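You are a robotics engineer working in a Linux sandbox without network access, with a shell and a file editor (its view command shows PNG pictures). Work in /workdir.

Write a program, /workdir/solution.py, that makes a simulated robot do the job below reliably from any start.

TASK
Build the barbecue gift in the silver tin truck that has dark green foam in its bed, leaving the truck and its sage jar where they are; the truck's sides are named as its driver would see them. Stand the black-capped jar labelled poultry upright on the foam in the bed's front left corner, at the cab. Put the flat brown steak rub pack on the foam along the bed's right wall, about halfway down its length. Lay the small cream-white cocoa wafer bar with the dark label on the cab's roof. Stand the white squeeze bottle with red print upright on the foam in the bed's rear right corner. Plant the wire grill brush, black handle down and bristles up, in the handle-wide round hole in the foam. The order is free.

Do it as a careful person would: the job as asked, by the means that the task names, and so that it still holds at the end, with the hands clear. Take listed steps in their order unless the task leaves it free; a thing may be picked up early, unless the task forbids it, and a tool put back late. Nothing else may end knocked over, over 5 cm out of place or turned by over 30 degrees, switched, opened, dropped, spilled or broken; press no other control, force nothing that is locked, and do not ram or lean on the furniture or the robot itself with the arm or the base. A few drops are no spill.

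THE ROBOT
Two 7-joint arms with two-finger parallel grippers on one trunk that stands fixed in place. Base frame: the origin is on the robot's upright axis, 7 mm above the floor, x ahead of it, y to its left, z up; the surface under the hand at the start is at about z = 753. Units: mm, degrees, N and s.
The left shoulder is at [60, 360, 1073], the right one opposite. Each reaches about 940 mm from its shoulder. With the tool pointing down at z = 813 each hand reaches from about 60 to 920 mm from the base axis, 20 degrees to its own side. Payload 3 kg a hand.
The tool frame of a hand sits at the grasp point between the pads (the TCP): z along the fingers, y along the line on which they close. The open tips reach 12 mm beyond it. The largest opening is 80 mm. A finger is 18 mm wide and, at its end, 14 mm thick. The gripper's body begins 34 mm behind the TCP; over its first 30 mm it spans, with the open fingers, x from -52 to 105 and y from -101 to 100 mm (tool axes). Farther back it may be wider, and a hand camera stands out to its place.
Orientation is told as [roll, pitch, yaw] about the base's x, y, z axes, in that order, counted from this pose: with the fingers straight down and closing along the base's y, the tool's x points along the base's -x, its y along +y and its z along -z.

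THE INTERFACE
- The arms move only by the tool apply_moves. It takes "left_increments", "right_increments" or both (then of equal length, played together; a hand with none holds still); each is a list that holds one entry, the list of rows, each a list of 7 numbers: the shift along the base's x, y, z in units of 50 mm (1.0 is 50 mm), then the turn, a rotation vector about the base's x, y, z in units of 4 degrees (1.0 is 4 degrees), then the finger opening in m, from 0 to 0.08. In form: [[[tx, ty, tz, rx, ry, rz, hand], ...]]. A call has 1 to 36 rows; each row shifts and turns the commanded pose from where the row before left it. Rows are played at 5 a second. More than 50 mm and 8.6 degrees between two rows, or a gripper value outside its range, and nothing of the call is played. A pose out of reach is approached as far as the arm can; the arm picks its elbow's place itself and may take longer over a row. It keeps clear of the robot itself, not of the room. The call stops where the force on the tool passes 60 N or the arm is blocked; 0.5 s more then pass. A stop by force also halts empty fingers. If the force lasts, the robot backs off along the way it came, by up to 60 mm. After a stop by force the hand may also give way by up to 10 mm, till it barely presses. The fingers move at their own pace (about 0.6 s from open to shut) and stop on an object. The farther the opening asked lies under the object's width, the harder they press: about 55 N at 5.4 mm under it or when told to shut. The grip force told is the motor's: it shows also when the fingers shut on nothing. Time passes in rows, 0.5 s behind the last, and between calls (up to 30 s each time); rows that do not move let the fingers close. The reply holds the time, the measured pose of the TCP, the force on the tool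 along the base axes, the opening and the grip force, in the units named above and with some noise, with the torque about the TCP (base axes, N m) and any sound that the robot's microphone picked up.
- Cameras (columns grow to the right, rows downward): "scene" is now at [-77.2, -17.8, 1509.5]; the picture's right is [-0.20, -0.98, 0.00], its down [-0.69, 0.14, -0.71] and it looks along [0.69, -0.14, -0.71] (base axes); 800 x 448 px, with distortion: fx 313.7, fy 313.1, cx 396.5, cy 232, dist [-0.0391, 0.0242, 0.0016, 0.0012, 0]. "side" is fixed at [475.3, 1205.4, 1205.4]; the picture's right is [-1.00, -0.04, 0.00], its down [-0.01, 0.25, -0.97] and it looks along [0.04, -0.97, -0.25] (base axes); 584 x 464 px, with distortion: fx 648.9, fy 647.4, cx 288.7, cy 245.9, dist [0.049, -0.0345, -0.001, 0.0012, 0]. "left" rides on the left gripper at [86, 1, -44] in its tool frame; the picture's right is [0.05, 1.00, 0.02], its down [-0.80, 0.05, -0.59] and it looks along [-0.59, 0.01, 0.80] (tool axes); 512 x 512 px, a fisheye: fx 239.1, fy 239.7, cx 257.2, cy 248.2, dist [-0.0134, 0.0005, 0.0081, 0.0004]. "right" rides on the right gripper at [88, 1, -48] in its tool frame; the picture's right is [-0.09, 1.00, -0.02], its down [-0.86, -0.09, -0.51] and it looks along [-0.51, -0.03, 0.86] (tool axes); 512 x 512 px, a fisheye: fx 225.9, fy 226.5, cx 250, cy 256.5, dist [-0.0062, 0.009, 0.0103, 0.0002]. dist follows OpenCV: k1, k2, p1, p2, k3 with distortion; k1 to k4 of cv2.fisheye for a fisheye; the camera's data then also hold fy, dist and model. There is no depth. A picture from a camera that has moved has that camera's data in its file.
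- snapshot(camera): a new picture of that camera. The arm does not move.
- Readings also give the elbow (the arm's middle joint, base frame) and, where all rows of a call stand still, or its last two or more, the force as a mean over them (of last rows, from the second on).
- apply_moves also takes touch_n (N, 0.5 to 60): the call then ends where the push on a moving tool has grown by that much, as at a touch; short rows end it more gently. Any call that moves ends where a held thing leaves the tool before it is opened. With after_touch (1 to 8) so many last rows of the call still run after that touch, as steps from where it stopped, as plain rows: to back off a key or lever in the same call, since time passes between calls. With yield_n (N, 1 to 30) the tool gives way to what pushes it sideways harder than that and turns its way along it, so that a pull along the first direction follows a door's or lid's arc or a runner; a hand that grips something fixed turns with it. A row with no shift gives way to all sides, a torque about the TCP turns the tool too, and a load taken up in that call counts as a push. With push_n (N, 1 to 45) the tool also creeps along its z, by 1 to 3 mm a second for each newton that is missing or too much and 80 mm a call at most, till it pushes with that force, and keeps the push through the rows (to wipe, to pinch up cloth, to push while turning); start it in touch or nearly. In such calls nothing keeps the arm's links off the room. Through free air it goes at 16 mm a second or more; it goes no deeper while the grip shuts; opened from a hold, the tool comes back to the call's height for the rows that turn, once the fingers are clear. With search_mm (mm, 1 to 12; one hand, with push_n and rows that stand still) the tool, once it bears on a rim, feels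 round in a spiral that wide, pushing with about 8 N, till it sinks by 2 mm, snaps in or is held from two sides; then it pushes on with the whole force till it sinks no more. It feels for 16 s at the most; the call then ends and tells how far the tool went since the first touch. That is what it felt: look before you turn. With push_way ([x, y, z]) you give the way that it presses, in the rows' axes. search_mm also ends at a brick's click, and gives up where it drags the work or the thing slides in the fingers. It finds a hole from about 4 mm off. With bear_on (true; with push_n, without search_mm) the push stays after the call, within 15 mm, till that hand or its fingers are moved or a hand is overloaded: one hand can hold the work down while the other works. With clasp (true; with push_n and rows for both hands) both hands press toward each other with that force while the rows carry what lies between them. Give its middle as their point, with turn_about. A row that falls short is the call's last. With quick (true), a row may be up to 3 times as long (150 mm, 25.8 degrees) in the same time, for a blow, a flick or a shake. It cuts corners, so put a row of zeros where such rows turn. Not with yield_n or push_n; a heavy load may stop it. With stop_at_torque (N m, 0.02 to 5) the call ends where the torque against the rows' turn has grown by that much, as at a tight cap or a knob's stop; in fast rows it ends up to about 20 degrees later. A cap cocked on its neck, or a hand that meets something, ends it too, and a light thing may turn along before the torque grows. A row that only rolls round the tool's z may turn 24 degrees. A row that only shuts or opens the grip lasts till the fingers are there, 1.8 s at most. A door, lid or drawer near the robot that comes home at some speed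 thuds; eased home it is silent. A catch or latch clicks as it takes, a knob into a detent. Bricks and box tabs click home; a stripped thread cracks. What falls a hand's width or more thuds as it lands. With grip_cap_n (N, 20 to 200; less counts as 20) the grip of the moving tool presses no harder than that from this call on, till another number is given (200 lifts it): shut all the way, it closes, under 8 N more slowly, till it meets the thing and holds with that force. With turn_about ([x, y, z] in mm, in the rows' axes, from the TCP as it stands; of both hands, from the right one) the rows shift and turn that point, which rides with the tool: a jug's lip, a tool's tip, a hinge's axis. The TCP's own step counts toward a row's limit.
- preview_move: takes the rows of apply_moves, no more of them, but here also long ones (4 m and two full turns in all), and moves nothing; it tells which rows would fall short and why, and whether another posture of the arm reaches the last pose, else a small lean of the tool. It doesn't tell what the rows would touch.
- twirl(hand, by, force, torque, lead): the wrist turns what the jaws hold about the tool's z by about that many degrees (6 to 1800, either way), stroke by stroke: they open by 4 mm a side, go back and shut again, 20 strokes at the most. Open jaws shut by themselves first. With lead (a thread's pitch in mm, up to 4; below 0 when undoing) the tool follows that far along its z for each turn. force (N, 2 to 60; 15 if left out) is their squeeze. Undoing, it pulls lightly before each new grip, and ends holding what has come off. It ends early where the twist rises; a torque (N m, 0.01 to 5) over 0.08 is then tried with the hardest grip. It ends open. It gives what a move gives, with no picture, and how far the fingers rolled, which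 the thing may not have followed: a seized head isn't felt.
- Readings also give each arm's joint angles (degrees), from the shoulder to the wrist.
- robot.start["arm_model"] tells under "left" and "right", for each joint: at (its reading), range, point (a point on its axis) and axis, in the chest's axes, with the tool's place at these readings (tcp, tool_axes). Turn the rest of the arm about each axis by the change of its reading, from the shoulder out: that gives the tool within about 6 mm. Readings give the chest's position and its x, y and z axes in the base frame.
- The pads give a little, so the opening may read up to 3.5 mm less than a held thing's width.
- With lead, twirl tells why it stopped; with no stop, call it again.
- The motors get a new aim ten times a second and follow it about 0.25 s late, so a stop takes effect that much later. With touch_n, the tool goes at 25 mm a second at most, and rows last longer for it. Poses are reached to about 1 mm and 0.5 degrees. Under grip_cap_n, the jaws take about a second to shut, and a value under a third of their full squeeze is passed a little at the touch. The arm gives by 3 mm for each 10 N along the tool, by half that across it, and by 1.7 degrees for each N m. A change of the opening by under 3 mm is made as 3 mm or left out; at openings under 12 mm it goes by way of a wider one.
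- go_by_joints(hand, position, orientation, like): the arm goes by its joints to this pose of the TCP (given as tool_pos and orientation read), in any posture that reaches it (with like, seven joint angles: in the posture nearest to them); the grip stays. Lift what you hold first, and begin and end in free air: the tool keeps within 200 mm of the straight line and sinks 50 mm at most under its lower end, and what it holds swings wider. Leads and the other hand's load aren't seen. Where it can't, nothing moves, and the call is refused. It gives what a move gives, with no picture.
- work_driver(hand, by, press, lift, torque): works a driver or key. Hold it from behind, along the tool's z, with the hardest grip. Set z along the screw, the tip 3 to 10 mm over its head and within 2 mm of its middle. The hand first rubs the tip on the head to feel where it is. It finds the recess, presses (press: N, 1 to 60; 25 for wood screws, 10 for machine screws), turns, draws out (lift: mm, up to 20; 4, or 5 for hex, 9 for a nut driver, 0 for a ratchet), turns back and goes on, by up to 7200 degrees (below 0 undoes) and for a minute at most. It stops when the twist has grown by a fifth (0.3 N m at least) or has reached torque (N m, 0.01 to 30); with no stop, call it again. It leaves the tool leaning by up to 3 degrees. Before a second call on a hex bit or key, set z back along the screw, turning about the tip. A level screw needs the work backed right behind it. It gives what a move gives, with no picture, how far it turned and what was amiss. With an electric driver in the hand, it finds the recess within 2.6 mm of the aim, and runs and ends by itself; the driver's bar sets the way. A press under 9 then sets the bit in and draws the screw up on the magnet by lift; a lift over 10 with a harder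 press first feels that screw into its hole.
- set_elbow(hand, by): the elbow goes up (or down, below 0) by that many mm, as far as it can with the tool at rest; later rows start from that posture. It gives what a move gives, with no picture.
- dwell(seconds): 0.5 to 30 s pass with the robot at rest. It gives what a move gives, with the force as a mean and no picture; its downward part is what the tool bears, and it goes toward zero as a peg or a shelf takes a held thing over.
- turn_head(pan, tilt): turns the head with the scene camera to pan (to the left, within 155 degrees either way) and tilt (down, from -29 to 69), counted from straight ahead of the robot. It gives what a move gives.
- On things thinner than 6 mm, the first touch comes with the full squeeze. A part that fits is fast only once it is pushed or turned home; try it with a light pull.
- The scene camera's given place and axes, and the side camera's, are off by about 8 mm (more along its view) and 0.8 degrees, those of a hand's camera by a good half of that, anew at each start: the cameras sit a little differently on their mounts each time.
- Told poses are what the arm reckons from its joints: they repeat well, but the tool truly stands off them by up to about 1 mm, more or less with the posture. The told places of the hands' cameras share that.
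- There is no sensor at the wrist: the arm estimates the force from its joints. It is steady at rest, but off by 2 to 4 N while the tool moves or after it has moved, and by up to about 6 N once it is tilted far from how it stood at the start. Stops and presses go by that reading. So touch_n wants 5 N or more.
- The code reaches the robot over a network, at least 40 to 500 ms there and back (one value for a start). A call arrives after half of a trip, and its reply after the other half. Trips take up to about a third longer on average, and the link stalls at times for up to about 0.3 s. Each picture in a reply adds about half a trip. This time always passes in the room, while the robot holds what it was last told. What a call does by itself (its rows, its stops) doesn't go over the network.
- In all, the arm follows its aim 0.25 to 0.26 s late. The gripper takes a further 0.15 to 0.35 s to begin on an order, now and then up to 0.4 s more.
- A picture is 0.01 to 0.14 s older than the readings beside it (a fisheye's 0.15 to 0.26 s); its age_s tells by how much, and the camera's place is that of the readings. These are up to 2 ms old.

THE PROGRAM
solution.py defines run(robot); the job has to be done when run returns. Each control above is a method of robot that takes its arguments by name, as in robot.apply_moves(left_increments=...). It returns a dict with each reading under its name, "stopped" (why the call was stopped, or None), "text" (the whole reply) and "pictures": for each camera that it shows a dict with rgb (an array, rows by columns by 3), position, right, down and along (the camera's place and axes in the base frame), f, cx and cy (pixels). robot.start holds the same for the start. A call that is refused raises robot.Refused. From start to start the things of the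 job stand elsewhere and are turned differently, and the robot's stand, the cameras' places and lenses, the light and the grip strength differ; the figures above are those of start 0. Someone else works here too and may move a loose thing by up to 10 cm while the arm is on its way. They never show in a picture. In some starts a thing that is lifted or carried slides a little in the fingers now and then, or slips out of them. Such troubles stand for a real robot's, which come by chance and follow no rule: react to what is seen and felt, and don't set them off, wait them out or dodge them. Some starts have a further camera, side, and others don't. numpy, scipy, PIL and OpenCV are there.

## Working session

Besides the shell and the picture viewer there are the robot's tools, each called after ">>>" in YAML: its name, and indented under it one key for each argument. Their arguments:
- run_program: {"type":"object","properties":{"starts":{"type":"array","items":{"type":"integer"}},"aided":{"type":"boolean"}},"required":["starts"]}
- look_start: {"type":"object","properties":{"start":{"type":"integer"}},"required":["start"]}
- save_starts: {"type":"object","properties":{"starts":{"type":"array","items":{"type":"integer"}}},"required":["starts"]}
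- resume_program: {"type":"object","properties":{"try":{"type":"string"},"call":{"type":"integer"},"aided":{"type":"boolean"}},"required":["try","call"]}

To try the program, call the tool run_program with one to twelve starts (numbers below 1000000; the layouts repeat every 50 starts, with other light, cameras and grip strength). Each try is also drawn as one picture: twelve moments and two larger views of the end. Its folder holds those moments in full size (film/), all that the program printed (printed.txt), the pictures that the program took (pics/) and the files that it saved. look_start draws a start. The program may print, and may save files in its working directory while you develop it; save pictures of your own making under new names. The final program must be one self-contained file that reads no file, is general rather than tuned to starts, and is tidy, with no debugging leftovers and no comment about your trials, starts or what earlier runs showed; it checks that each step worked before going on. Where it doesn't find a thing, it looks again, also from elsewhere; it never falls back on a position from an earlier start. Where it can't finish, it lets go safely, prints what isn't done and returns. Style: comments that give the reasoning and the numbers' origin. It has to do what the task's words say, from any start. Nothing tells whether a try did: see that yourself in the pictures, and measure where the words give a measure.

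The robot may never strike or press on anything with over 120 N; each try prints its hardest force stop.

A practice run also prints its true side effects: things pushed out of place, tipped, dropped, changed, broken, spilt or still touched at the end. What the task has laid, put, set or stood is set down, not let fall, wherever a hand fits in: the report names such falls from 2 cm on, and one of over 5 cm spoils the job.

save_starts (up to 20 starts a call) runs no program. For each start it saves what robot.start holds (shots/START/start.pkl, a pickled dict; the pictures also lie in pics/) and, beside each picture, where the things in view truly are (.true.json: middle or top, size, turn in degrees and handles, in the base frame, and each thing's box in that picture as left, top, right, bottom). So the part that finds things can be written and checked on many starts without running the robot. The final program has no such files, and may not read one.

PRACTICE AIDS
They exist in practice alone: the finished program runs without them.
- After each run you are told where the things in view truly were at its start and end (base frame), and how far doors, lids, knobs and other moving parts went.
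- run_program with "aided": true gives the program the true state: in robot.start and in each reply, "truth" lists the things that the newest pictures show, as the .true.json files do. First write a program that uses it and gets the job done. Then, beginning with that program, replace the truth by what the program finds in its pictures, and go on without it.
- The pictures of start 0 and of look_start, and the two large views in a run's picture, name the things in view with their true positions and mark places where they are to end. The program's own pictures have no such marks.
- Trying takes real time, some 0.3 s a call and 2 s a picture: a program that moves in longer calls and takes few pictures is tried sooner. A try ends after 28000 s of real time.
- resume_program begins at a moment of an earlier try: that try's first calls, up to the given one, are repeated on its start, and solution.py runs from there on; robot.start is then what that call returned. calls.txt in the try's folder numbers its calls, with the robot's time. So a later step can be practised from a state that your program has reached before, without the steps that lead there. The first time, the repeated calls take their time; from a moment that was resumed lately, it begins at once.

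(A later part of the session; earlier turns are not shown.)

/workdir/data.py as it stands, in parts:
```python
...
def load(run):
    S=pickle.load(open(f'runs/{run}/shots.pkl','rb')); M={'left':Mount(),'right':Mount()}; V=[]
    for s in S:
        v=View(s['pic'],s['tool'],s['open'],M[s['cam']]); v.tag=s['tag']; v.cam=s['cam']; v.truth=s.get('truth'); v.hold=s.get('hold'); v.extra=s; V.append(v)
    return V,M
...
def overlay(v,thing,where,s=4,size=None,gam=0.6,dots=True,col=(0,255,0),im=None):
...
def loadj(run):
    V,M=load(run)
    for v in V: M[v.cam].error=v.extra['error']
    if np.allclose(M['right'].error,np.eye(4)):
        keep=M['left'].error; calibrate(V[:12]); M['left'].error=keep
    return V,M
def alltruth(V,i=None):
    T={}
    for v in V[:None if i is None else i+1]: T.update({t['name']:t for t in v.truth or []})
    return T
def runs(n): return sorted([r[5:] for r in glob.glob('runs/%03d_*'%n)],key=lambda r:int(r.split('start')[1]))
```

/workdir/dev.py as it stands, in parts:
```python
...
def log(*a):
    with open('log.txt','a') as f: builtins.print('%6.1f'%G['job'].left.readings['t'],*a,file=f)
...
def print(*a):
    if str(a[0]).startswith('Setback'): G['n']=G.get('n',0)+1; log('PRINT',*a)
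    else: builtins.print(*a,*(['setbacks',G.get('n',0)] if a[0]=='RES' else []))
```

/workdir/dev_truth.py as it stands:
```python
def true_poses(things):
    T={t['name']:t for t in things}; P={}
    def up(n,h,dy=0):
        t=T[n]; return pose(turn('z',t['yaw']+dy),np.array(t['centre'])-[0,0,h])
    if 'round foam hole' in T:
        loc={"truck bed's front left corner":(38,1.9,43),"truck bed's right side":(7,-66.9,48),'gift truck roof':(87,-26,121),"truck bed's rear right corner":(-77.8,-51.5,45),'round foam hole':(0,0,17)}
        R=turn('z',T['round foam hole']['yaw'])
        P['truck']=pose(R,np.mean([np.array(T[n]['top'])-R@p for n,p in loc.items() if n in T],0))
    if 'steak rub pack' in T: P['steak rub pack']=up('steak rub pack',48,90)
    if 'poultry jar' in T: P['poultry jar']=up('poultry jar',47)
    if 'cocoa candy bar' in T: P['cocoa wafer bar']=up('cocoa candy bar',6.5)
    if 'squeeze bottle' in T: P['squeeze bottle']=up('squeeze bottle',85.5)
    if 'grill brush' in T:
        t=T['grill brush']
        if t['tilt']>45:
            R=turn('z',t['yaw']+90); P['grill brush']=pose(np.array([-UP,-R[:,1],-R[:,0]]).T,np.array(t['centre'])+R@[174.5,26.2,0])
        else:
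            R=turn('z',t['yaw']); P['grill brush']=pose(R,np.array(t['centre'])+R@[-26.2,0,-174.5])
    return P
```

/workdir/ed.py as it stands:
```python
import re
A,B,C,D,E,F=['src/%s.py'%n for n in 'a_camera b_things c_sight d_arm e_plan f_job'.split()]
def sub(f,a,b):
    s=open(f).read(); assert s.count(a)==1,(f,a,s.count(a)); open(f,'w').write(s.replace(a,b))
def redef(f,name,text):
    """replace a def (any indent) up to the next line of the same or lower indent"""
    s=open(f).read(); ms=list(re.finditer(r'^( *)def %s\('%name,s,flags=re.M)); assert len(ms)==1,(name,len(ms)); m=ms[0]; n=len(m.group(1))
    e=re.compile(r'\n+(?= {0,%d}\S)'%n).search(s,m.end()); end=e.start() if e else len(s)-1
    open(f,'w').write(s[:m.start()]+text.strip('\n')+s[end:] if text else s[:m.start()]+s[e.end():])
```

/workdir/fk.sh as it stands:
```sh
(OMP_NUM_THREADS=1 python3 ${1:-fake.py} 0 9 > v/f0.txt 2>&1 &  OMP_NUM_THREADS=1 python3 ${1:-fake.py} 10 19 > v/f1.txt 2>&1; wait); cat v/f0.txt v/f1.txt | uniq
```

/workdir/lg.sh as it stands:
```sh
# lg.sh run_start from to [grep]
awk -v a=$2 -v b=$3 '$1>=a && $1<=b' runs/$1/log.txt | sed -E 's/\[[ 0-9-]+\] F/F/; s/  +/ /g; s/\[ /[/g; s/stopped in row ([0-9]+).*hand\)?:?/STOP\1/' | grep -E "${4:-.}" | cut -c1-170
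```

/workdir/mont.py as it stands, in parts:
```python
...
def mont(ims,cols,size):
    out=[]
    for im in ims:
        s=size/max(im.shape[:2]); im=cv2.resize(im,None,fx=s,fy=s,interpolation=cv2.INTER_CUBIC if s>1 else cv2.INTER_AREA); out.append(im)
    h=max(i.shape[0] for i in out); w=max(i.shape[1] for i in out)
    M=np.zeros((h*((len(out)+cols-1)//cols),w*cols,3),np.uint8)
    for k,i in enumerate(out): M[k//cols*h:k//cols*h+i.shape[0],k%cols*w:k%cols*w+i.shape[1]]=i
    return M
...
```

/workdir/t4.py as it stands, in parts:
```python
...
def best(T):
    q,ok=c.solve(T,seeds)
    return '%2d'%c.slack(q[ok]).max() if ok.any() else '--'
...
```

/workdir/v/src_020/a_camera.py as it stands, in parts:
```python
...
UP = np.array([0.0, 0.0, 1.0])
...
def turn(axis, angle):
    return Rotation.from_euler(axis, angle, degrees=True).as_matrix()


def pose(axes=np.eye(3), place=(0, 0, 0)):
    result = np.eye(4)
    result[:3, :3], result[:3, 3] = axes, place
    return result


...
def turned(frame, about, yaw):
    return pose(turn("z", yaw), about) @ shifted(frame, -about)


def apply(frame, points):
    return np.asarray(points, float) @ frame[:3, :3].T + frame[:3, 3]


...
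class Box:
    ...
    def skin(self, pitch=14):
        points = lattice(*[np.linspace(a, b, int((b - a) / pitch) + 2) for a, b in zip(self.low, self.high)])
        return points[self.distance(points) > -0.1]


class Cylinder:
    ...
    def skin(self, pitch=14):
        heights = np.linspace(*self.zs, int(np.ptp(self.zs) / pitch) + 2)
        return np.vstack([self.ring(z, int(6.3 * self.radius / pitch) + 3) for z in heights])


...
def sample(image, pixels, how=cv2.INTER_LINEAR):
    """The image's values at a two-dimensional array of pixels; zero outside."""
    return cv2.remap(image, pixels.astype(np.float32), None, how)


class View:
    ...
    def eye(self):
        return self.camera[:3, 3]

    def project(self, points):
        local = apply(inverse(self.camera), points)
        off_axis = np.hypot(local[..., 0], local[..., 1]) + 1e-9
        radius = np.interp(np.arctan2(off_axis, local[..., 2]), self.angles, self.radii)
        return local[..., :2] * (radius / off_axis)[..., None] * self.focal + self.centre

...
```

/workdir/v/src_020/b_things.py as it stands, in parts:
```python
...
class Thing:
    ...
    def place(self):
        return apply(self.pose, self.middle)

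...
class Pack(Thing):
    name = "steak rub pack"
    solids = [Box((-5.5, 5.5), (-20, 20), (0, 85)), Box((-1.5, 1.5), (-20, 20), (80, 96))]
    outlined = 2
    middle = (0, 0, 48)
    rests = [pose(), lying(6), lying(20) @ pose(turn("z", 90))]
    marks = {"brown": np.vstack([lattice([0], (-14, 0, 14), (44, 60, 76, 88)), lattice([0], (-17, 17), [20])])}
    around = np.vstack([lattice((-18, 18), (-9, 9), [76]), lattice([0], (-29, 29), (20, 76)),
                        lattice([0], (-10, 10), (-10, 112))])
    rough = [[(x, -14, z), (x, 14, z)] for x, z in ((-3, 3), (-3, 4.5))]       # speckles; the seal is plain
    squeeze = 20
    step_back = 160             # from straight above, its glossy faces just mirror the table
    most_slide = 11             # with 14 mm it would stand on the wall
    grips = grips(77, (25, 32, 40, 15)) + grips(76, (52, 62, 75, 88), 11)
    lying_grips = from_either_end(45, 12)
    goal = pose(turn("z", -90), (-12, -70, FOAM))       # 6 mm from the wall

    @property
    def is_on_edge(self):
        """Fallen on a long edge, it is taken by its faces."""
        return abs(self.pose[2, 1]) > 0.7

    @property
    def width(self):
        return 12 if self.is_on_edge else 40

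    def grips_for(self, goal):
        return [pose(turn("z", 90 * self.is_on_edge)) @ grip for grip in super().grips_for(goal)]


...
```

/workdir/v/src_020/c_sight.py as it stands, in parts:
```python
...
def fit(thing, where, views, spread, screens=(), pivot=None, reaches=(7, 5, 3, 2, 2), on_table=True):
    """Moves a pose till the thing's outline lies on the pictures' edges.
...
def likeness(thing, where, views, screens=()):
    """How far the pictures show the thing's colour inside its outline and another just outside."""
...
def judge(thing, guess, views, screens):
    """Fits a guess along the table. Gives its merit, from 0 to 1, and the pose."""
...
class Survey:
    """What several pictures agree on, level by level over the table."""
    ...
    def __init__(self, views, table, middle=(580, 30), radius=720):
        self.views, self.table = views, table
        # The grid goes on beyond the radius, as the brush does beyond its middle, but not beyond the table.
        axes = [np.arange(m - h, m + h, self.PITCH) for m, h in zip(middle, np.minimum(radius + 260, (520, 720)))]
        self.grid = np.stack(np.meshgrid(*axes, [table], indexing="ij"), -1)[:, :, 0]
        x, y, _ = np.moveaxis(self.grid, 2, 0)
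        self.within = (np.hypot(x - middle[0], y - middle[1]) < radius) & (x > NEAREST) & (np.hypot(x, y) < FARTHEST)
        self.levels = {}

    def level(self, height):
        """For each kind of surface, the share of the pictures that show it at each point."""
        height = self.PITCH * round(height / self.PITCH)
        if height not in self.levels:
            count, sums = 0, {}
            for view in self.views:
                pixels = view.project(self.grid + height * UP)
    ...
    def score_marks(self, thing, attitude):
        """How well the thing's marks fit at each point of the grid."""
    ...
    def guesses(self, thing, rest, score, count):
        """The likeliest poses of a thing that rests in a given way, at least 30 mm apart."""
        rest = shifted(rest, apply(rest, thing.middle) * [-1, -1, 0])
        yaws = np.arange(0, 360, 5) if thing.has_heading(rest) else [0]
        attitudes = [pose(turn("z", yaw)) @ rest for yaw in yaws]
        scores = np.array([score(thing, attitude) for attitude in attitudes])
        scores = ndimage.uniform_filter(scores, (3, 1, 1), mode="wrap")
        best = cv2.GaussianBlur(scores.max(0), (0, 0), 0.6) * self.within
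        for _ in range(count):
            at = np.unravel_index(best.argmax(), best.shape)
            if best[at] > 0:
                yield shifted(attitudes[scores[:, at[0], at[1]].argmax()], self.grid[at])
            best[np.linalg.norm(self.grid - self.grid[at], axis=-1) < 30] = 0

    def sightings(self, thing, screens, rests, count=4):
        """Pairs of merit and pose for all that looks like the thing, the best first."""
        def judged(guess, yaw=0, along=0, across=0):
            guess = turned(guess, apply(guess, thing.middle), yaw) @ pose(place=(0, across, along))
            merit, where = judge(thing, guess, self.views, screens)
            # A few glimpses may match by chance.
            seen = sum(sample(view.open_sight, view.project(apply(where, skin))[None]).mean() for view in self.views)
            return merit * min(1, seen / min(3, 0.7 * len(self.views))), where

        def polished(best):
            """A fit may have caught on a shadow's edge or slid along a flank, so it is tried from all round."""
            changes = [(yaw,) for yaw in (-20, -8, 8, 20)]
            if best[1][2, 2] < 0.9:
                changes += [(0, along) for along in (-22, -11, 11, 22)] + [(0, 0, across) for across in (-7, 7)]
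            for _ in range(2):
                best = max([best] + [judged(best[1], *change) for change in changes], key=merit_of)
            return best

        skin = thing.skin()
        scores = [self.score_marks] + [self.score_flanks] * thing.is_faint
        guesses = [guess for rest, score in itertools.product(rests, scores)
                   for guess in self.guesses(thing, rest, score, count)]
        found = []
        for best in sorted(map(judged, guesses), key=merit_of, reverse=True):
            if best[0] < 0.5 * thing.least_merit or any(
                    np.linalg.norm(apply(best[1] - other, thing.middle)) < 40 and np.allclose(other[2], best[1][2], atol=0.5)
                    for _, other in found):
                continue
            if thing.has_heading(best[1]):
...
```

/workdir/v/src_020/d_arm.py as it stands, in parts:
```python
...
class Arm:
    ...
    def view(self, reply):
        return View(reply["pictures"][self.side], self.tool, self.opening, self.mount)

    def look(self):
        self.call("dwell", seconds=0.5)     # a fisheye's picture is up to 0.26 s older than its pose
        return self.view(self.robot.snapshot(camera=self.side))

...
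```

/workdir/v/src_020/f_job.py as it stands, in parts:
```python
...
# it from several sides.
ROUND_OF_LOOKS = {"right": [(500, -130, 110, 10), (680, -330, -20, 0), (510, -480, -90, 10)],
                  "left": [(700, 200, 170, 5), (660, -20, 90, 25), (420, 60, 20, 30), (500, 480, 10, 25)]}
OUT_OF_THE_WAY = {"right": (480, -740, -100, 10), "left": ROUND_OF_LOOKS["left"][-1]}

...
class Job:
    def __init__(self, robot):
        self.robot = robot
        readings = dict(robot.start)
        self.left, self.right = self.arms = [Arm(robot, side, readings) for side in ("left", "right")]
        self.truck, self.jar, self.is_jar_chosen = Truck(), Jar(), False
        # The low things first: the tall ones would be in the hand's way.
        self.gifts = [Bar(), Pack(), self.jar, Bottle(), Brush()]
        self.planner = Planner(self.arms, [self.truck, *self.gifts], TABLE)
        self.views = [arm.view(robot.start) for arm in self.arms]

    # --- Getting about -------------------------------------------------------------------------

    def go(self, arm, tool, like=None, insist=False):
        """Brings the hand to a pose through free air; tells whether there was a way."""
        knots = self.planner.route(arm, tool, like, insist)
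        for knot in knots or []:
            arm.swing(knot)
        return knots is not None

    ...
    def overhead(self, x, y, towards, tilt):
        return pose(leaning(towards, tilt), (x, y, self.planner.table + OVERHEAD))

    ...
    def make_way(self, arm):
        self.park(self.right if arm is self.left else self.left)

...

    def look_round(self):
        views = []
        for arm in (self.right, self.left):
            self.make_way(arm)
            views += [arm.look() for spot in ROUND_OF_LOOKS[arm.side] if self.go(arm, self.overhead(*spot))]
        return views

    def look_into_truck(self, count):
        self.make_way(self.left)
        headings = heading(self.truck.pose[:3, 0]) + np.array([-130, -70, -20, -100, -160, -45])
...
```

```bash
cd /workdir && cat > t53.py <<'E'
from data import *
V,M=loadj('020_start57'); T=alltruth(V,12); P=true_poses(list(T.values())); p=Pack(P['steak rub pack'])
ims=[]
for i,v in enumerate(V[:12]):
    px=v.project(p.place); 
    if sample(v.open_sight,px[None,None])[0,0]>0.5:
        im=overlay(v,p,p.pose,300,dots=False); c=sample(cv2.GaussianBlur(v.rgb/v.white,(0,0),1),v.project(apply(p.pose,[[0,0,60]]))[None])[0,0]; l=np.log(c+.05)
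        print(i,v.cam,px.round(),'like %.2f'%likeness(p,p.pose,[v]),'e %.2f'%fit(p,p.pose,[v],(1,1,0,0,0,1))[1],c.round(2),(l[:2]-l[1:]).round(2),v.white); cv2.putText(im,str(i),(5,20),0,.6,(0,255,0),2); ims.append(im)
print(judge(p,p.pose,V[:12],[])[0],likeness(p,p.pose,V[:12]))
S=Survey(V[:12],P['truck'][2,3]); print([g[:3,3].round() for g in S.guesses(p,pose(),S.score_marks,7)])
ims+=[ims[0]*0]*(-len(ims)%4); cv2.imwrite('v/a.png',np.vstack([np.hstack(ims[k:k+4]) for k in range(0,len(ims),4)]))
E
python3 t53.py
```

```text
1 right [253.  26.] like 0.65 e 0.66 [0.22 0.18 0.15] [0.18 0.14] [172. 169. 175.]
2 right [133. 254.] like 0.57 e 0.63 [0.4  0.32 0.27] [0.19 0.15] [215. 210. 217.]
3 right [288. 337.] like 0.24 e 0.76 [0.61 0.54 0.48] [0.12 0.1 ] [206. 200. 208.]
4 right [360. 322.] like 0.72 e 0.89 [0.54 0.36 0.25] [0.37 0.29] [206. 202. 211.]
8 left [493. 377.] like 0.57 e 0.92 [0.77 0.67 0.63] [0.13 0.05] [153. 152. 136.]
9 left [505. 246.] like 0.58 e 0.92 [0.61 0.51 0.46] [0.16 0.11] [168. 167. 156.]
0.5610070216747086 0.5368073339842941
[array([332., 678., 758.]), array([272., 670., 758.]), array([244., 658., 758.]), array([300., 654., 758.]), array([208., 642., 758.]), array([268., 638., 758.]), array([300., 686., 758.])]
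```

View /workdir/v/a.png

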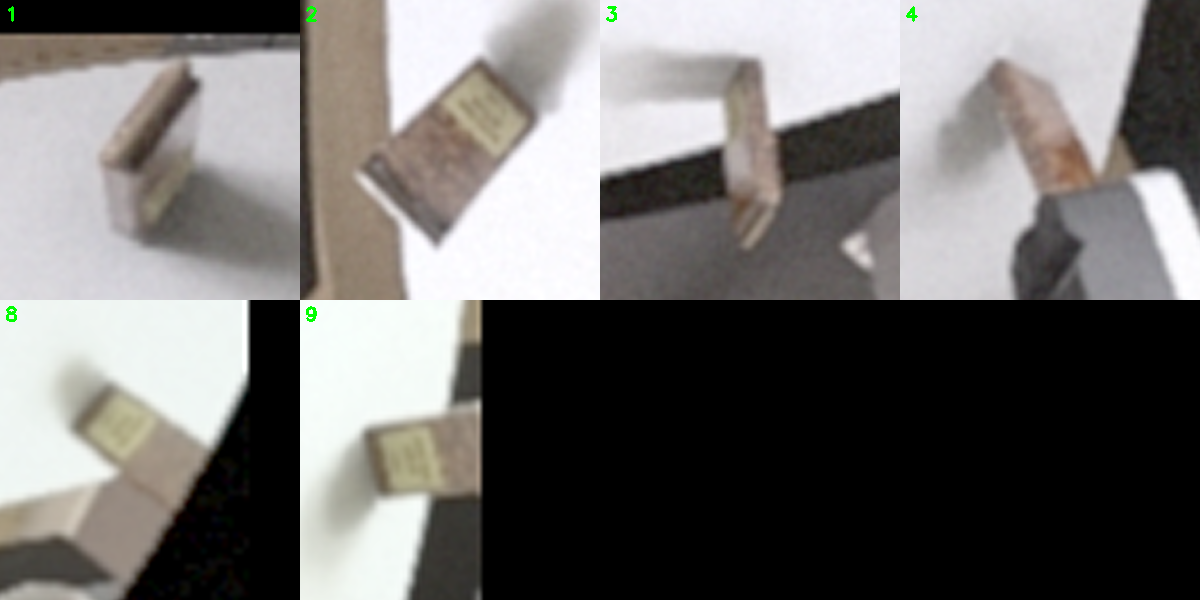

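```bash
cd /workdir && cat >> t53.py <<'E'
sc=np.array([S.score_marks(p,pose(turn('z',y))) for y in range(0,360,5)]).max(0)*S.within
i=np.unravel_index(np.linalg.norm(S.grid-p.pose[:3,3],axis=2).argmin(),sc.shape); print(sc.max(),sc[i[0]-3:i[0]+4,i[1]-3:i[1]+4].max())
cnt=sum(sample(v.open_sight,v.project(S.grid+60*UP)) for v in V[:12])
f=lambda a:np.clip(a[::-1,::-1]*255,0,255).astype(np.uint8)
im=np.vstack([np.hstack([f(sc/sc.max()),f(S.level(60)['brown'])]),np.hstack([f(S.level(0)['table']),f(cnt/10)])])
cv2.imwrite('v/a.png',cv2.resize(im,None,fx=1.6,fy=1.6))
E
python3 t53.py | tail -1; cat sv.sh; sed -n 1,40p $(grep -o 't[0-9]*\.py' sv.sh | head -1)
```

```text
0.15106423363249633 0.132860008001785
(OMP_NUM_THREADS=1 python3 t26.py 0 $@ > v/f0.txt 2>&1 &  OMP_NUM_THREADS=1 python3 t26.py 1 $@ > v/f1.txt 2>&1; wait); cat v/f0.txt v/f1.txt | sort
from data import *
import os
if not os.path.exists('v/surv.pkl'):
    D=[]
    for r in runs(10)+runs(13)+runs(14)+runs(15):
        V,M=loadj(r); V=V[:12]; T=alltruth(V)
        for v in V: v.extra=v.truth=None; [v.__dict__.pop(k,0) for k in('features','open_sight')]
        D.append((r,V,T))
    pickle.dump(D,open('v/surv.pkl','wb'))
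D=pickle.load(open('v/surv.pkl','rb')); part=int(sys.argv[1])
while D:
    r,V,T=D.pop()
    if len(D)%2!=part: continue
    P=true_poses(list(T.values())); S=Survey(V,P['truck'][2,3]); sc=[Truck(P['truck'])]; s=r[1:3]+' '+r[9:]
    for t in (Brush(),Bottle(),Jar(),Pack(),Bar()):
        if type(t).__name__ in sys.argv[2:]:
            t.least_merit*=0.6; f=S.sightings(t,sc,t.rests[:1],count=7); tr=[apply(P[t.name],t.middle)]+[T[n]['centre'] for n in('garlic jar','paprika jar') if n in T and type(t)==Jar]
            d=[np.linalg.norm(apply(w,t.middle)-np.array(tr),axis=1).min() for m,w in f]
            s+=' | %s %s/%.2f'%(t.name[-4:],','.join('%.2f'%m for (m,w),e in zip(f,d) if e<10),max([m for (m,w),e in zip(f,d) if e>10]+[0]))
        t.pose=P[t.name]; sc.append(t)
    print(s,flush=True)
```

View /workdir/v/a.png

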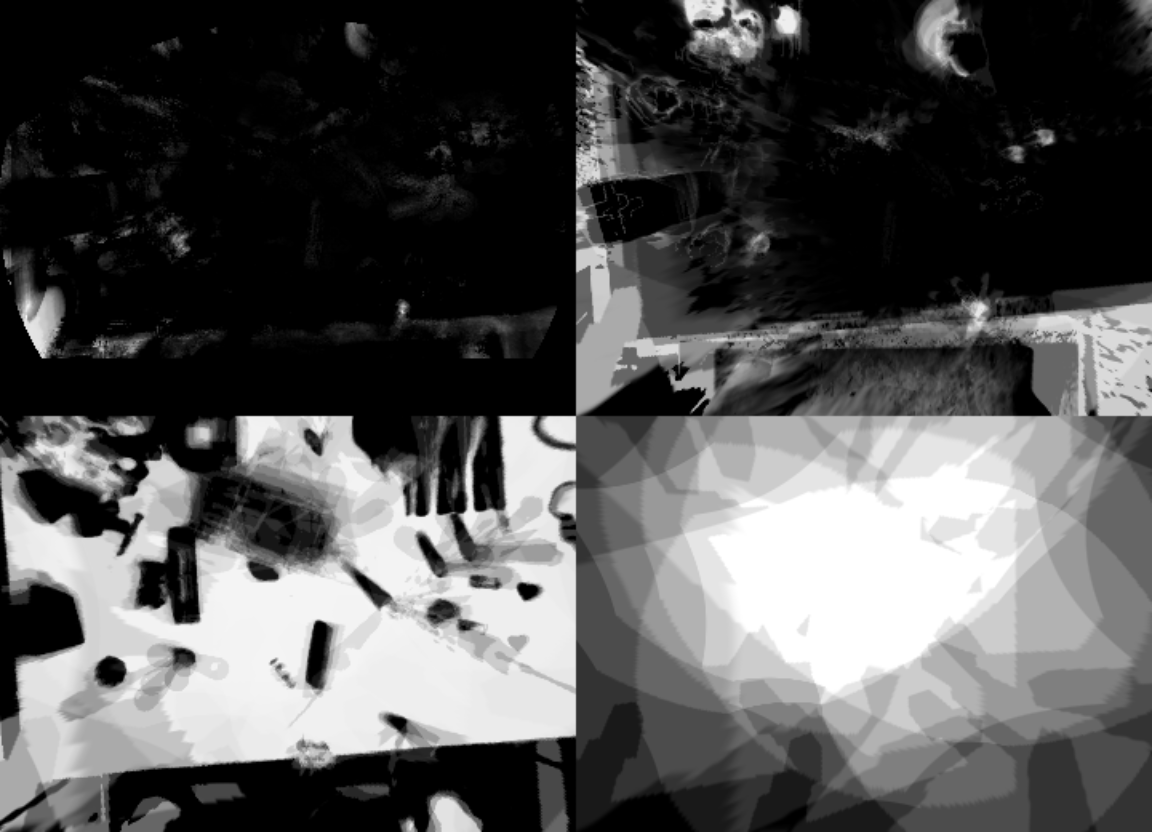

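```bash
cd /workdir && cat t38.py | head -40; python3 - <<'E'
from ed import *
sub(C,'''        self.levels = {}

    def level''','''        self.levels = {}

    def coverage(self, points):
        """How well points are seen, from 0 to 1: a few glimpses may match anything by chance."""
        seen = sum(sample(view.open_sight, view.project(points)) for view in self.views)
        return np.minimum(1, seen / min(3, 0.7 * len(self.views)))

    def level''')
sub(C,'''        best = cv2.GaussianBlur(scores.max(0), (0, 0), 0.6) * self.within
''','''        best = cv2.GaussianBlur(scores.max(0), (0, 0), 0.6) * self.within * self.coverage(self.grid + 40 * UP) ** 2
        best *= best == ndimage.maximum_filter(best, 5)     # a wide patch is not to use up all the guesses
''')
sub(C,'''            # A few glimpses may match by chance.
            seen = sum(sample(view.open_sight, view.project(apply(where, skin))[None]).mean() for view in self.views)
            return merit * min(1, seen / min(3, 0.7 * len(self.views))), where
''','''            return merit * self.coverage(apply(where, skin)[None]).mean(), where
''')
sub(F,'''    def look_round(self):
        views = []
        for arm in (self.right, self.left):
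            self.make_way(arm)
            views += [arm.look() for spot in ROUND_OF_LOOKS[arm.side] if self.go(arm, self.overhead(*spot))]
        return views
''','''    def look_round(self):
        """Pictures of the whole table, each time from somewhat different places."""
        views, sidestep = [], next(self.sidesteps)
        for arm in (self.right, self.left):
            self.make_way(arm)
            views += [arm.look() for spot in ROUND_OF_LOOKS[arm.side]
                      if any(self.go(arm, self.overhead(*np.add(spot, step))) for step in (sidestep, 0))]
        return views
''')
sub(F,'''        self.views = [arm.view(robot.start) for arm in self.arms]
''','''        self.views = [arm.view(robot.start) for arm in self.arms]
        self.sidesteps = itertools.cycle(SIDESTEPS)
''')
sub(F,'''OUT_OF_THE_WAY =''','''SIDESTEPS = [(0, 0, 0, 0), (-100, 0, 0, 0), (0, 120, 30, 0), (0, -120, -30, 0), (-100, 100, -40, 10)]
OUT_OF_THE_WAY =''')
s=open('t26.py').read()
s=s.replace("runs(10)+runs(13)+runs(14)+runs(15)","runs(14)+runs(15)+runs(18)+[r for r in runs(19)+runs(20) if '11' not in r]+['013_start53']")
open('t26.py','w').write(s)
E
mv v/surv.pkl v/surv_old.pkl; python3 t26.py 3; time sh sv.sh Pack Bar
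```

```text
from data import *
G=pickle.load(open('v/groups.pkl','rb')); ims=[]; out=collections.defaultdict(list)
for run,i,vs,th,t,place,scr,tb in G:
    if type(th).__name__ not in sys.argv[1:] or 5<t['tilt']<80: continue
    keep=th.least_merit; th.least_merit=0.8*keep; f=Survey(vs,tb,place,260).sightings(th,scr,th.rests)
    c={Jar:(0,0,47),Bottle:(0,0,85.5),Brush:(0,0,174)}.get(type(th),th.middle); d=[np.linalg.norm(apply(w,c)-t['centre']) for m,w in f]; lim=32 if type(th)==Brush else 12
    good=max([(m,e) for (m,w),e in zip(f,d) if e<lim]+[(0,0)]); bad=max([(m,e) for (m,w),e in zip(f,d) if e>=lim]+[(0,0)])
    out[th.name].append('%s:%d%s %.2f(%d)/%.2f(%d)'%(run[9:],i,'L'*(t['tilt']>45),*good,*bad))
    if f and (good[0]<bad[0]+.05 or good[0]<keep+.05): ims+=[overlay(v,th,f[0][1],s=240,size=90) for v in vs]
for n,o in out.items(): print(n,' | '.join(o))
if ims: cv2.imwrite('v/a.png',mont(ims[:18],6,240))
13 53 | pack 0.62/0.00 |  bar /0.46
14 0 | pack 0.61/0.00 |  bar 0.75/0.31
14 1 | pack 0.54/0.22 |  bar 0.71/0.35
14 18 | pack 0.59/0.00 |  bar 0.79/0.32
14 2 | pack 0.72/0.00 |  bar 0.76/0.40
14 5 | pack 0.55/0.00 |  bar 0.69/0.00
14 54 | pack 0.62/0.00 |  bar 0.79/0.39
15 3 | pack 0.73/0.00 |  bar 0.76/0.35
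15 6 | pack 0.61/0.00 |  bar 0.77/0.43
15 7 | pack 0.54/0.21 |  bar 0.69/0.38
15 9 | pack 0.56/0.00 |  bar 0.75/0.34
18 10 | pack 0.64/0.22 |  bar 0.73/0.35
18 11 | pack 0.75/0.00 |  bar 0.80/0.30
18 12 | pack 0.71/0.00 |  bar 0.69/0.40
18 13 | pack 0.66/0.00 |  bar 0.72/0.34
18 14 | pack 0.58/0.00 |  bar 0.34/0.43
18 15 | pack 0.67/0.00 |  bar 0.74/0.40
19 16 | pack 0.56/0.00 |  bar 0.63/0.31
19 17 | pack 0.66/0.00 |  bar 0.79/0.34
19 19 | pack 0.65/0.23 |  bar 0.54/0.39
19 61 | pack 0.71/0.00 |  bar 0.75/0.35
19 8 | pack 0.56/0.00 |  bar 0.76/0.35
20 52 | pack 0.62/0.00 |  bar 0.77/0.41
20 55 | pack 0.52/0.23 |  bar 0.74/0.00
20 57 | pack 0.57/0.00 |  bar 0.67/0.37
20 60 | pack 0.64/0.00 |  bar 0.79/0.30
20 64 | pack 0.59/0.00 |  bar 0.81/0.40
real	3m30.191s
user	6m35.434s
sys	0m4.068s
```

```bash
cd /workdir && cat > t53.py <<'E'
from data import *
D={r:(V,T) for r,V,T in pickle.load(open('v/surv.pkl','rb')) if r in sys.argv[2:]}; ims=[]
for r,(V,T) in D.items():
  P=true_poses(list(T.values())); c=globals()[sys.argv[1]]; p=c(P[c.name]); print(r,p.place.round())
  for i,v in enumerate(V[:12]):
    px=v.project(p.place); 
    if sample(v.open_sight,px[None,None])[0,0]>0.5:
        im=overlay(v,p,p.pose,160,dots=False); c=sample(cv2.GaussianBlur(v.rgb/v.white,(0,0),1),v.project(apply(p.pose,next(iter(p.marks.values()))))[None])[0]; c=np.median(c,0); l=np.log(c+.05)
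        print(' ',i,v.cam,round(np.linalg.norm(v.eye-p.place)),'like %.2f'%likeness(p,p.pose,[v]),'e %.2f'%fit(p,p.pose,[v],(1,1,0,0,0,1))[1],c.round(2),(l[:2]-l[1:]).round(2)); cv2.putText(im,str(i),(5,20),0,.6,(0,255,0),2); ims.append(im)
  print(judge(p,p.pose,V[:12],[])[0],judge(p,turned(p.pose,p.place,180),V[:12],[])[0],likeness(p,p.pose,V[:12]))
  S=Survey(V[:12],P['truck'][2,3]); print([g[:2,3].round().tolist() for g in S.guesses(p,pose(),S.score_marks,7)],S.coverage(p.place[None,None]))
cv2.imwrite('v/a.png',mont(ims,8,160))
E
python3 t53.py Bar 013_start53 018_start14 019_start19
```

```text
018_start14 [320. 326. 772.]
  0 left 377 like 0.63 e 1.00 [0.21 0.33 0.3 ] [-0.38  0.06]
  3 right 876 like 0.00 e 0.00 [0.41 0.41 0.37] [-0.01  0.09]
  6 left 562 like 0.18 e 0.97 [0.42 0.47 0.44] [-0.09  0.06]
  7 left 453 like 0.41 e 0.84 [0.32 0.37 0.34] [-0.15  0.08]
  8 left 447 like 0.39 e 0.98 [0.61 0.73 0.72] [-0.17  0.01]
  11 left 642 like 0.00 e 0.95 [0.53 0.58 0.54] [-0.07  0.06]
0.5651207630954925 0.33473845308095035 0.3798041816964836
[[340.0, 342.0], [508.0, -386.0], [656.0, 294.0], [712.0, 278.0], [292.0, 342.0], [664.0, -682.0], [328.0, 302.0]] [[1.]]
019_start19 [334. 316. 762.]
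  0 left 374 like 0.63 e 0.81 [0.4  0.54 0.5 ] [-0.27  0.06]
  1 right 536 like 0.66 e 0.84 [0.34 0.41 0.38] [-0.16  0.08]
  4 right 949 like 0.00 e 0.78 [0.63 0.63 0.58] [-0.    0.08]
  6 left 560 like 0.23 e 0.89 [0.54 0.62 0.58] [-0.12  0.07]
  7 left 456 like 0.34 e 0.78 [0.45 0.51 0.46] [-0.11  0.09]
  8 left 459 like 0.43 e 0.72 [0.65 0.77 0.75] [-0.16  0.02]
  11 left 553 like 0.28 e 0.85 [0.62 0.72 0.68] [-0.15  0.06]
0.54526458829257 0.5071795672756895 0.41795809625979186
[[564.0, -278.0], [332.0, 318.0], [740.0, -570.0], [360.0, 330.0], [580.0, 418.0], [648.0, 422.0], [740.0, 466.0]] [[1.]]
013_start53 [332. 453. 764.]
  0 left 423 like 0.79 e 1.00 [0.23 0.35 0.32] [-0.36  0.07]
  3 right 978 like 0.00 e 0.91 [0.45 0.48 0.43] [-0.06  0.1 ]
  6 left 640 like 0.27 e 0.91 [0.53 0.62 0.58] [-0.13  0.05]
  7 left 544 like 0.55 e 1.00 [0.39 0.49 0.45] [-0.2   0.07]
  8 left 422 like 0.50 e 0.93 [0.58 0.7  0.7 ] [-0.17 -0.  ]
  11 left 675 like 0.12 e 0.74 [0.59 0.68 0.65] [-0.13  0.04]
0.6410009365550338 0.4556800377324139 0.49203615581983007
[[352.0, 442.0], [480.0, -350.0], [660.0, -658.0], [384.0, 454.0], [356.0, 410.0], [620.0, 358.0], [488.0, -394.0]] [[1.]]
```

View /workdir/v/a.png

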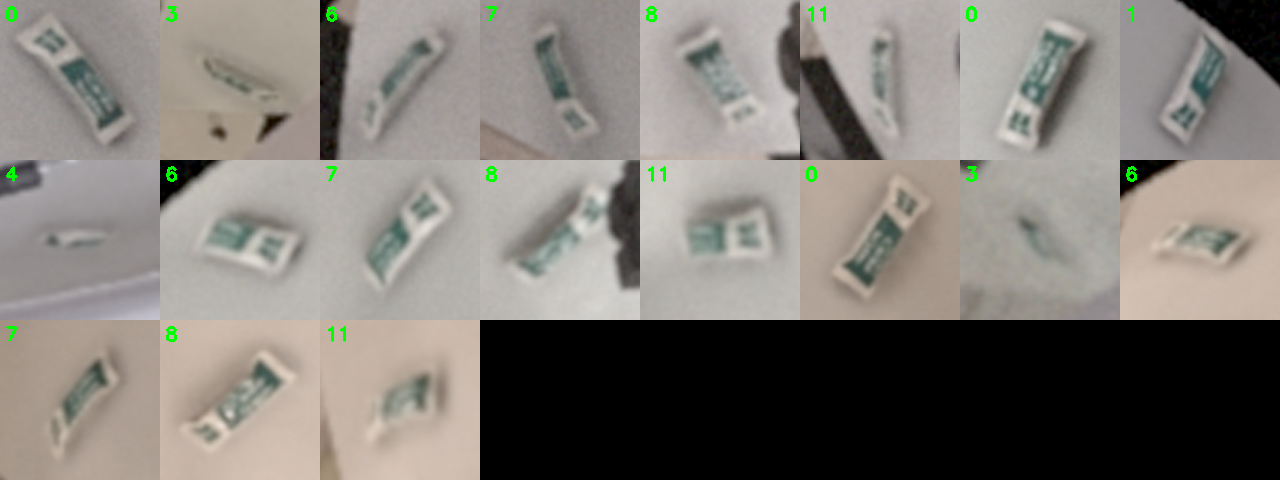

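```bash
cd /workdir && python3 - <<'E'
from ed import *
sub(C,'''        def judged(guess, yaw=0, along=0, across=0):
            guess = turned(guess, apply(guess, thing.middle), yaw) @ pose(place=(0, across, along))
''','''        def judged(guess, yaw=0, along=0, across=0):
            guess = turned(guess, apply(guess, thing.middle), yaw) @ pose(place=along * lengthwise + [0, across, 0])
''')
sub(C,'''            if best[1][2, 2] < 0.9:
''','''            if best[1][2, :3] @ lengthwise < 0.9:
''')
sub(C,'''        skin = thing.skin()
        scores''','''        skin = thing.skin()
        lengthwise = np.eye(3)[np.ptp(skin, axis=0).argmax()]
        scores''')
sub(F,'''ROUND_OF_LOOKS = {"right": [(500, -130, 110, 10), (680, -330, -20, 0), (510, -480, -90, 10)],
                  "left": [(700, 200, 170, 5), (660, -20, 90, 25), (420, 60, 20, 30), (500, 480, 10, 25)]}''','''ROUND_OF_LOOKS = {
    "right": [(500, -130, 110, 10), (680, -330, -20, 0), (510, -480, -90, 10)],
    "left": [(700, 200, 170, 5), (660, -20, 90, 25), (420, 60, 20, 30), (400, 290, 80, 30), (500, 480, 10, 25)]}''')
E
time sh sv.sh Bar | grep -E " (53|14|19) \|"; cat v/f0.txt v/f1.txt | sed 's/.*bar//' | tr '\n' ' '; sh fk.sh | cut -c1-150 | tail -22
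```

```text
13 53 |  bar 0.64/0.35
18 14 |  bar 0.56/0.35
19 19 |  bar 0.55/0.39
 0.64/0.35  0.79/0.30  0.74/0.32  0.75/0.35  0.79/0.47  0.76/0.35  0.56/0.35  0.70/0.40  0.73/0.42  0.69/0.38  0.76/0.41  0.79,0.72/0.37  0.76/0.42  0.75/0.35  0.81/0.39  0.67/0.37  0.77/0.41  0.55/0.39  0.63/0.37  0.74/0.40  0.72/0.34  0.80/0.31  0.75/0.35  0.77/0.49  0.79/0.39  0.69/0.00  0.71/0.35 0 3 bar:l 0.6/2.9 h52 v2 pack:l 0.0/2.3 h49 v2 jar:l 0.0/0.5 h51 v2 bottle:l 0.0/0.5 h51 v2 brush:l 0.3/0.1 h49 v2 159 10s
1 3 bar:l 0.4/2.2 h51 v2 pack:l 0.0/0.0 h69 v2 jar:l 0.0/0.0 h51 v2 bottle:l 0.0/0.0 h52 v2 brush:l 0.3/0.2 h49 v2 163 7s
2 3 bar:l 0.5/2.5 h72 v2 pack:l 0.0/0.0 h70 v2 jar:l 0.0/0.7 h51 v2 bottle:l 0.0/0.0 h51 v2 brush:l 0.3/0.1 h49 v2 163 8s
3 3 bar:l 0.9/2.4 h51 v2 pack:l 0.0/0.1 h69 v2 jar:l 0.0/0.0 h51 v2 bottle:l 0.0/0.1 h51 v2 brush:l 0.3/0.2 h49 v2 158 8s
4 3 bar:l 0.6/2.2 h51 v2 pack:r* 0.6/0.0 pack:l 0.3/0.0 h49 v2 jar:l 0.0/0.0 h50 v2 bottle:l 0.0/0.0 h52 v2 brush:l 0.4/0.1 h49 v2 180 9s
5 3 bar:l 0.4/2.3 h51 v2 pack:l 0.8/0.0 h58 v2 jar:l 0.0/0.5 h51 v2 bottle:l 0.0/0.1 h52 v2 brush:l 0.4/0.1 h49 v2 151 8s
6 3 bar:l 0.4/2.7 h132 v2 pack:l 0.0/0.6 h81 v2 jar:l 0.0/0.3 h51 v2 bottle:l 0.0/0.2 h52 v2 brush:l 0.3/0.1 h49 v2 170 10s
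7 3 bar:l 0.3/2.2 h51 v2 pack:l 0.0/0.0 h70 v2 jar:l 0.0/0.1 h50 v2 bottle:l 0.0/0.0 h52 v2 brush:l 0.3/0.2 h49 v2 156 7s
8 3 bar:l 0.4/2.3 h51 v2 pack:l 0.0/0.0 h49 v2 jar:l 0.0/0.0 h51 v2 bottle:l 0.0/0.0 h52 v2 brush:l 0.4/0.1 h49 v2 154 7s
9 3 bar:l 0.7/2.6 h52 v2 pack:l 0.0/0.1 h49 v2 jar:l 0.0/0.6 h51 v2 bottle:l 0.0/0.1 h52 v2 brush:l 0.3/0.1 h49 v2 160 9s
10 3 bar:l 0.4/2.4 h223 v2 pack:l 2.7/0.0 h70 v2 jar:l 0.0/0.0 h50 v2 bottle:l 0.0/0.0 h51 v2 brush:l 0.3/0.2 h49 v2 181 8s
11 3 bar:l 0.4/2.6 h52 v2 pack:l 2.9/0.5 h50 v2 jar:l 0.0/0.8 h51 v2 bottle:l 0.0/0.1 h52 v2 brush:l 0.4/0.1 h49 v2 159 9s
12 3 bar:l 1.7/2.4 h51 v2 pack:l 0.0/0.1 h70 v2 jar:l 0.0/0.0 h51 v2 bottle:l 0.0/0.1 h52 v2 brush:l 0.3/0.2 h49 v2 167 7s
13 3 bar:l 0.3/2.4 h51 v2 pack:l 0.0/0.0 h49 v2 jar:l 0.0/0.1 h51 v2 bottle:l 0.0/0.0 h51 v2 brush:l 0.3/0.1 h49 v2 151 7s
14 3 bar:l 0.6/2.6 h52 v2 pack:l 0.0/0.0 h76 v2 jar:l 0.0/0.7 h51 v2 bottle:l 0.0/0.0 h52 v2 brush:l 0.3/0.1 h49 v2 162 8s
15 3 bar:l 0.3/2.3 h51 v2 pack:l 0.0/0.6 h49 v2 jar:l 0.0/0.5 h51 v2 bottle:l 0.0/0.1 h52 v2 brush:l 0.3/0.2 h49 v2 163 9s
16 3 bar:l 1.0/2.6 h52 v2 pack:l 0.0/0.0 h70 v2 jar:l 0.0/0.0 h51 v2 bottle:l 0.0/0.0 h52 v2 brush:l 0.3/0.1 h49 v2 156 7s
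17 3 bar:l 0.4/2.4 h51 v2 pack:l 0.0/0.1 h70 v2 jar:l 0.0/0.0 h51 v2 bottle:l 0.0/0.1 h52 v2 brush:l 0.4/0.2 h49 v2 154 6s
18 3 jar:r* 0.0/0.0 bar:l 0.4/2.2 h52 v2 pack:l 1.2/0.5 h76 v2 jar:l 0.0/0.6 h59 v2 bottle:l 0.1/0.0 h51 v2 brush:l 0.3/0.1 h49 v2 183 12s
19 3 bar:l 0.7/2.6 h52 v2 pack:l 2.4/0.0 h50 v2 jar:l 0.0/0.0 h50 v2 bottle:l 0.0/0.0 h51 v2 brush:l 0.4/0.1 h49 v2 159 7s
real	4m21.285s
user	8m25.060s
sys	0m4.815s
```

```bash
cd /workdir && sh lg.sh 020_start11 95 150 'TRUE|SETB|follow|look|LABEL|sight'; sh lg.sh 020_start11 360 410 'TRUE|SETB|follow|sight';  sh lg.sh 020_start11 505 566 'HOLD|look|feel'; echo; sh lg.sh 020_start60 130 180 'TRUE|SETB|follow|sight'; echo; sh lg.sh 020_start64 410 476 'HOLD|look|feel'
```

```text
 128.3 look 12 read_label cocoa wafer bar
 128.3 SETBACK the poultry jar isn't where it was
 135.7 look 13 search_near cocoa wafer bar
 141.0 look 14 search_near cocoa wafer bar
 149.0 look 15 search_near cocoa wafer bar
 149.0 sightings poultry jar 3 [(0.58, [587.0, 435.0, 815.0])]
 381.0 follow squeeze bottle None err [-1.6 1.1 -0.2] yaw 84.0
 384.0 SETBACK the squeeze bottle isn't where it was
 403.8 sightings squeeze bottle 3 [(0.69, [702.0, -96.0, 845.0]), (0.3, [971.0, -180.0, 792.0])]
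 506.8 look 45 look_past_load grill brush
 508.2 look 46 hold_has_changed grill brush
 512.4 . l feel [828.1 202.6 979.2] F [-0.8 5.7 -4.4] o 24.5 53.0 inhand [27.7 -26.1 -0.7] tilt 0
 519.9 . l feel [829.1 202.5 958.9] F [0. 5. -3.6] o 24.5 52.6 STOP17 [28. -26.1 -0.9] tilt 0
 521.9 . l feel [829.1 202.4 958.9] F [0.1 6.4 -4.5] o 24.5 53.2 STOP7 [28. -26.2 -0.9] tilt 0
 523.9 look 47 hold_has_changed grill brush
 530.1 . l feel [831.2 203.1 960.2] F [-1.1 6.3 -3.9] o 24.5 53.0 STOP9 [27.8 -26.9 -0.5] tilt 0
 531.9 . l feel [831.1 203.1 960.2] F [-1. 7.2 -3.2] o 24.5 52.8 STOP6 [27.8 -27. -0.5] tilt 0
 533.9 look 48 hold_has_changed grill brush
 540.0 . l feel [830.2 204.5 960.5] F [1.5 5. -2.7] o 24.5 52.8 STOP9 [27.4 -26. -0.8] tilt 1
 541.9 . l feel [830.2 204.4 960.5] F [1.4 4.8 -2.4] o 24.5 53.5 STOP6 [27.4 -26.1 -0.9] tilt 1
 543.9 look 49 hold_has_changed grill brush
 548.0 . l feel [826.7 204.5 960.5] F [1.6 5.5 -3.2] o 24.5 53.1 STOP11 [27.2 -26.6 -0.5] tilt 1
 549.9 . l feel [827.3 204.5 960.4] F [2.5 5.3 -3.3] o 24.5 52.9 STOP6 [27.4 -26.9 -0.3] tilt 1
 551.9 look 50 hold_has_changed grill brush
 562.8 look 51 hold_has_changed grill brush

 141.5 follow poultry jar None err [1. -1.2 -1.4] yaw -52.0
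 155.4 follow cocoa wafer bar None err [0.4 -0.6 -0.9] yaw -1.1
 157.8 TRUE MOVE cocoa candy bar [-35. 38. 0.] tilt 0
 159.1 TRUE MOVE cocoa candy bar [-9. 9. 0.] tilt 0
 159.1 SETBACK the cocoa wafer bar isn't where it was

 410.7 look 34 pick_up grill brush
 415.8 . l feel [422.1 -24.3 781.4] F [-0.1 -1.2 -0.8] o 61.9 0.0 
 427.9 look 35 look_past_load grill brush
 427.9 HOLD grill brush e 0.88 foot [-3.4 -0.4 -0. ] rot [0.1 0.9 -0. ] tilt 0.6 true 1
 434.8 look 36 look_past_load grill brush
 436.3 look 37 hold_has_changed grill brush
 440.5 . l feel [781.6 63.8 978.3] F [-0.4 0.7 -2.9] o 24.5 64.4 inhand [27.8 -25.3 -1.1] tilt 0
 448.2 . l feel [781.3 63.3 958.5] F [1.1 1.9 -4.1] o 24.5 65.2 STOP17 [27.6 -25.8 -1.4] tilt 0
 450.2 . l feel [781.3 63.5 958.4] F [0.4 0.4 -3.3] o 24.5 65.1 STOP6 [27.7 -25.7 -1.2] tilt 0
 452.2 look 38 hold_has_changed grill brush
 458.7 . l feel [783.4 63.4 960. ] F [-1. 0.6 -2.9] o 24.5 65.0 STOP9 [28.1 -25.7 -1.4] tilt 0
 460.6 . l feel [783.4 63.4 959.3] F [-0.8 1.2 -3.8] o 24.5 65.4 STOP6 [27.8 -25.7 -1.3] tilt 1
 462.7 look 39 hold_has_changed grill brush
 473.9 look 40 hold_has_changed grill brush
```

```bash
cd /workdir; sh lg.sh 020_start11 470 505 'HOLD|INSPECT|TRUE|FIT'; sh lg.sh 020_start11 552 690 'HOLD|INSPECT|TRUE|feel'; echo; sh lg.sh 020_start64 380 600 'HOLD|INSPECT|TRUE|STOP'
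```

```text
 473.2 FIT truck 2 0.87 [0. 0.1]
 473.2 FIT squeeze bottle 2 0.65 [0.4 5.5]
 473.2 INSPECT err [-0.5 0.3 -0.7] yaw -0.1 [1, 1, 1, 1]
 502.9 FIT truck 1 0.84 [0.8 0.2]
 502.9 HOLD grill brush e 0.78 foot [-11.3 -1.2 0.2] rot [-0. 3.9 -0. ] tilt 3.5 true 3
 570.0 TRUE MOVE grill brush [0. -1. -42.] tilt 91
 570.0 . l feel [468.5 108.4 781.4] F [1.8 0.3 -1.5] o 24.5 53.4 STOP16 
 574.7 . l feel [465.5 107.6 841.7] F [1.1 1.4 -2.8] o 61.5 0.1 
 588.6 INSPECT err [-0.8 0.2 -0.7] yaw -0.2 [1, 1, 1, 1]
 627.6 . l feel [468.9 111. 780.8] F [1.6 -0.7 1. ] o 61.5 0.0 
 639.4 HOLD grill brush e 0.84 foot [-3.5 -1.2 0. ] rot [-0.3 0.7 -0. ] tilt 1.0 true 1
 651.8 . l feel [829.6 202.9 977.7] F [2.5 3.7 -3.8] o 24.8 52.9 inhand [28.2 -26.8 -2.1] tilt 0
 661.5 . l feel [829.5 202.7 928.7] F [-0.5 3.7 -4.8] o 24.8 52.7 STOP36 [28.2 -27. -2.3] tilt 0
 683.6 INSPECT err [-1. 0.5 -0.7] yaw -0.0 [1, 1, 1, 1, 1]

 382.0 . l feel [798.1 -29. 950.7] F [-1.4 1.5 -2.2] o 47.9 29.0 STOP16 [-51.9 0.8 14.1] tilt 0
 383.7 TRUE MOVE squeeze bottle [2. -2. -1.] tilt 2
 397.8 INSPECT err [0.5 0.4 0.1] yaw 0.3 [1, 1, 1, 1]
 427.9 HOLD grill brush e 0.88 foot [-3.4 -0.4 -0. ] rot [0.1 0.9 -0. ] tilt 0.6 true 1
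 448.2 . l feel [781.3 63.3 958.5] F [1.1 1.9 -4.1] o 24.5 65.2 STOP17 [27.6 -25.8 -1.4] tilt 0
 450.2 . l feel [781.3 63.5 958.4] F [0.4 0.4 -3.3] o 24.5 65.1 STOP6 [27.7 -25.7 -1.2] tilt 0
 458.7 . l feel [783.4 63.4 960. ] F [-1. 0.6 -2.9] o 24.5 65.0 STOP9 [28.1 -25.7 -1.4] tilt 0
 460.6 . l feel [783.4 63.4 959.3] F [-0.8 1.2 -3.8] o 24.5 65.4 STOP6 [27.8 -25.7 -1.3] tilt 1
 480.9 TRUE MOVE grill brush [0. 0. -44.] tilt 91
 500.3 INSPECT err [0.2 0.6 0.1] yaw 0.3 [1, 1, 1, 1]
 551.2 HOLD grill brush e 0.91 foot [-3.1 -1.9 -0. ] rot [-0.3 0.7 -0.1] tilt 0.9 true 1
 572.6 . l feel [782. 63.2 928.7] F [-0.1 1.4 -1.5] o 24.5 64.6 STOP36 [28.1 -26.5 -1.5] tilt 1
 574.3 TRUE MOVE grill brush [2. 4. -1.] tilt 1
 595.4 INSPECT err [-0.1 0.6 0.1] yaw 0.4 [1, 1, 1, 1, 1]
```

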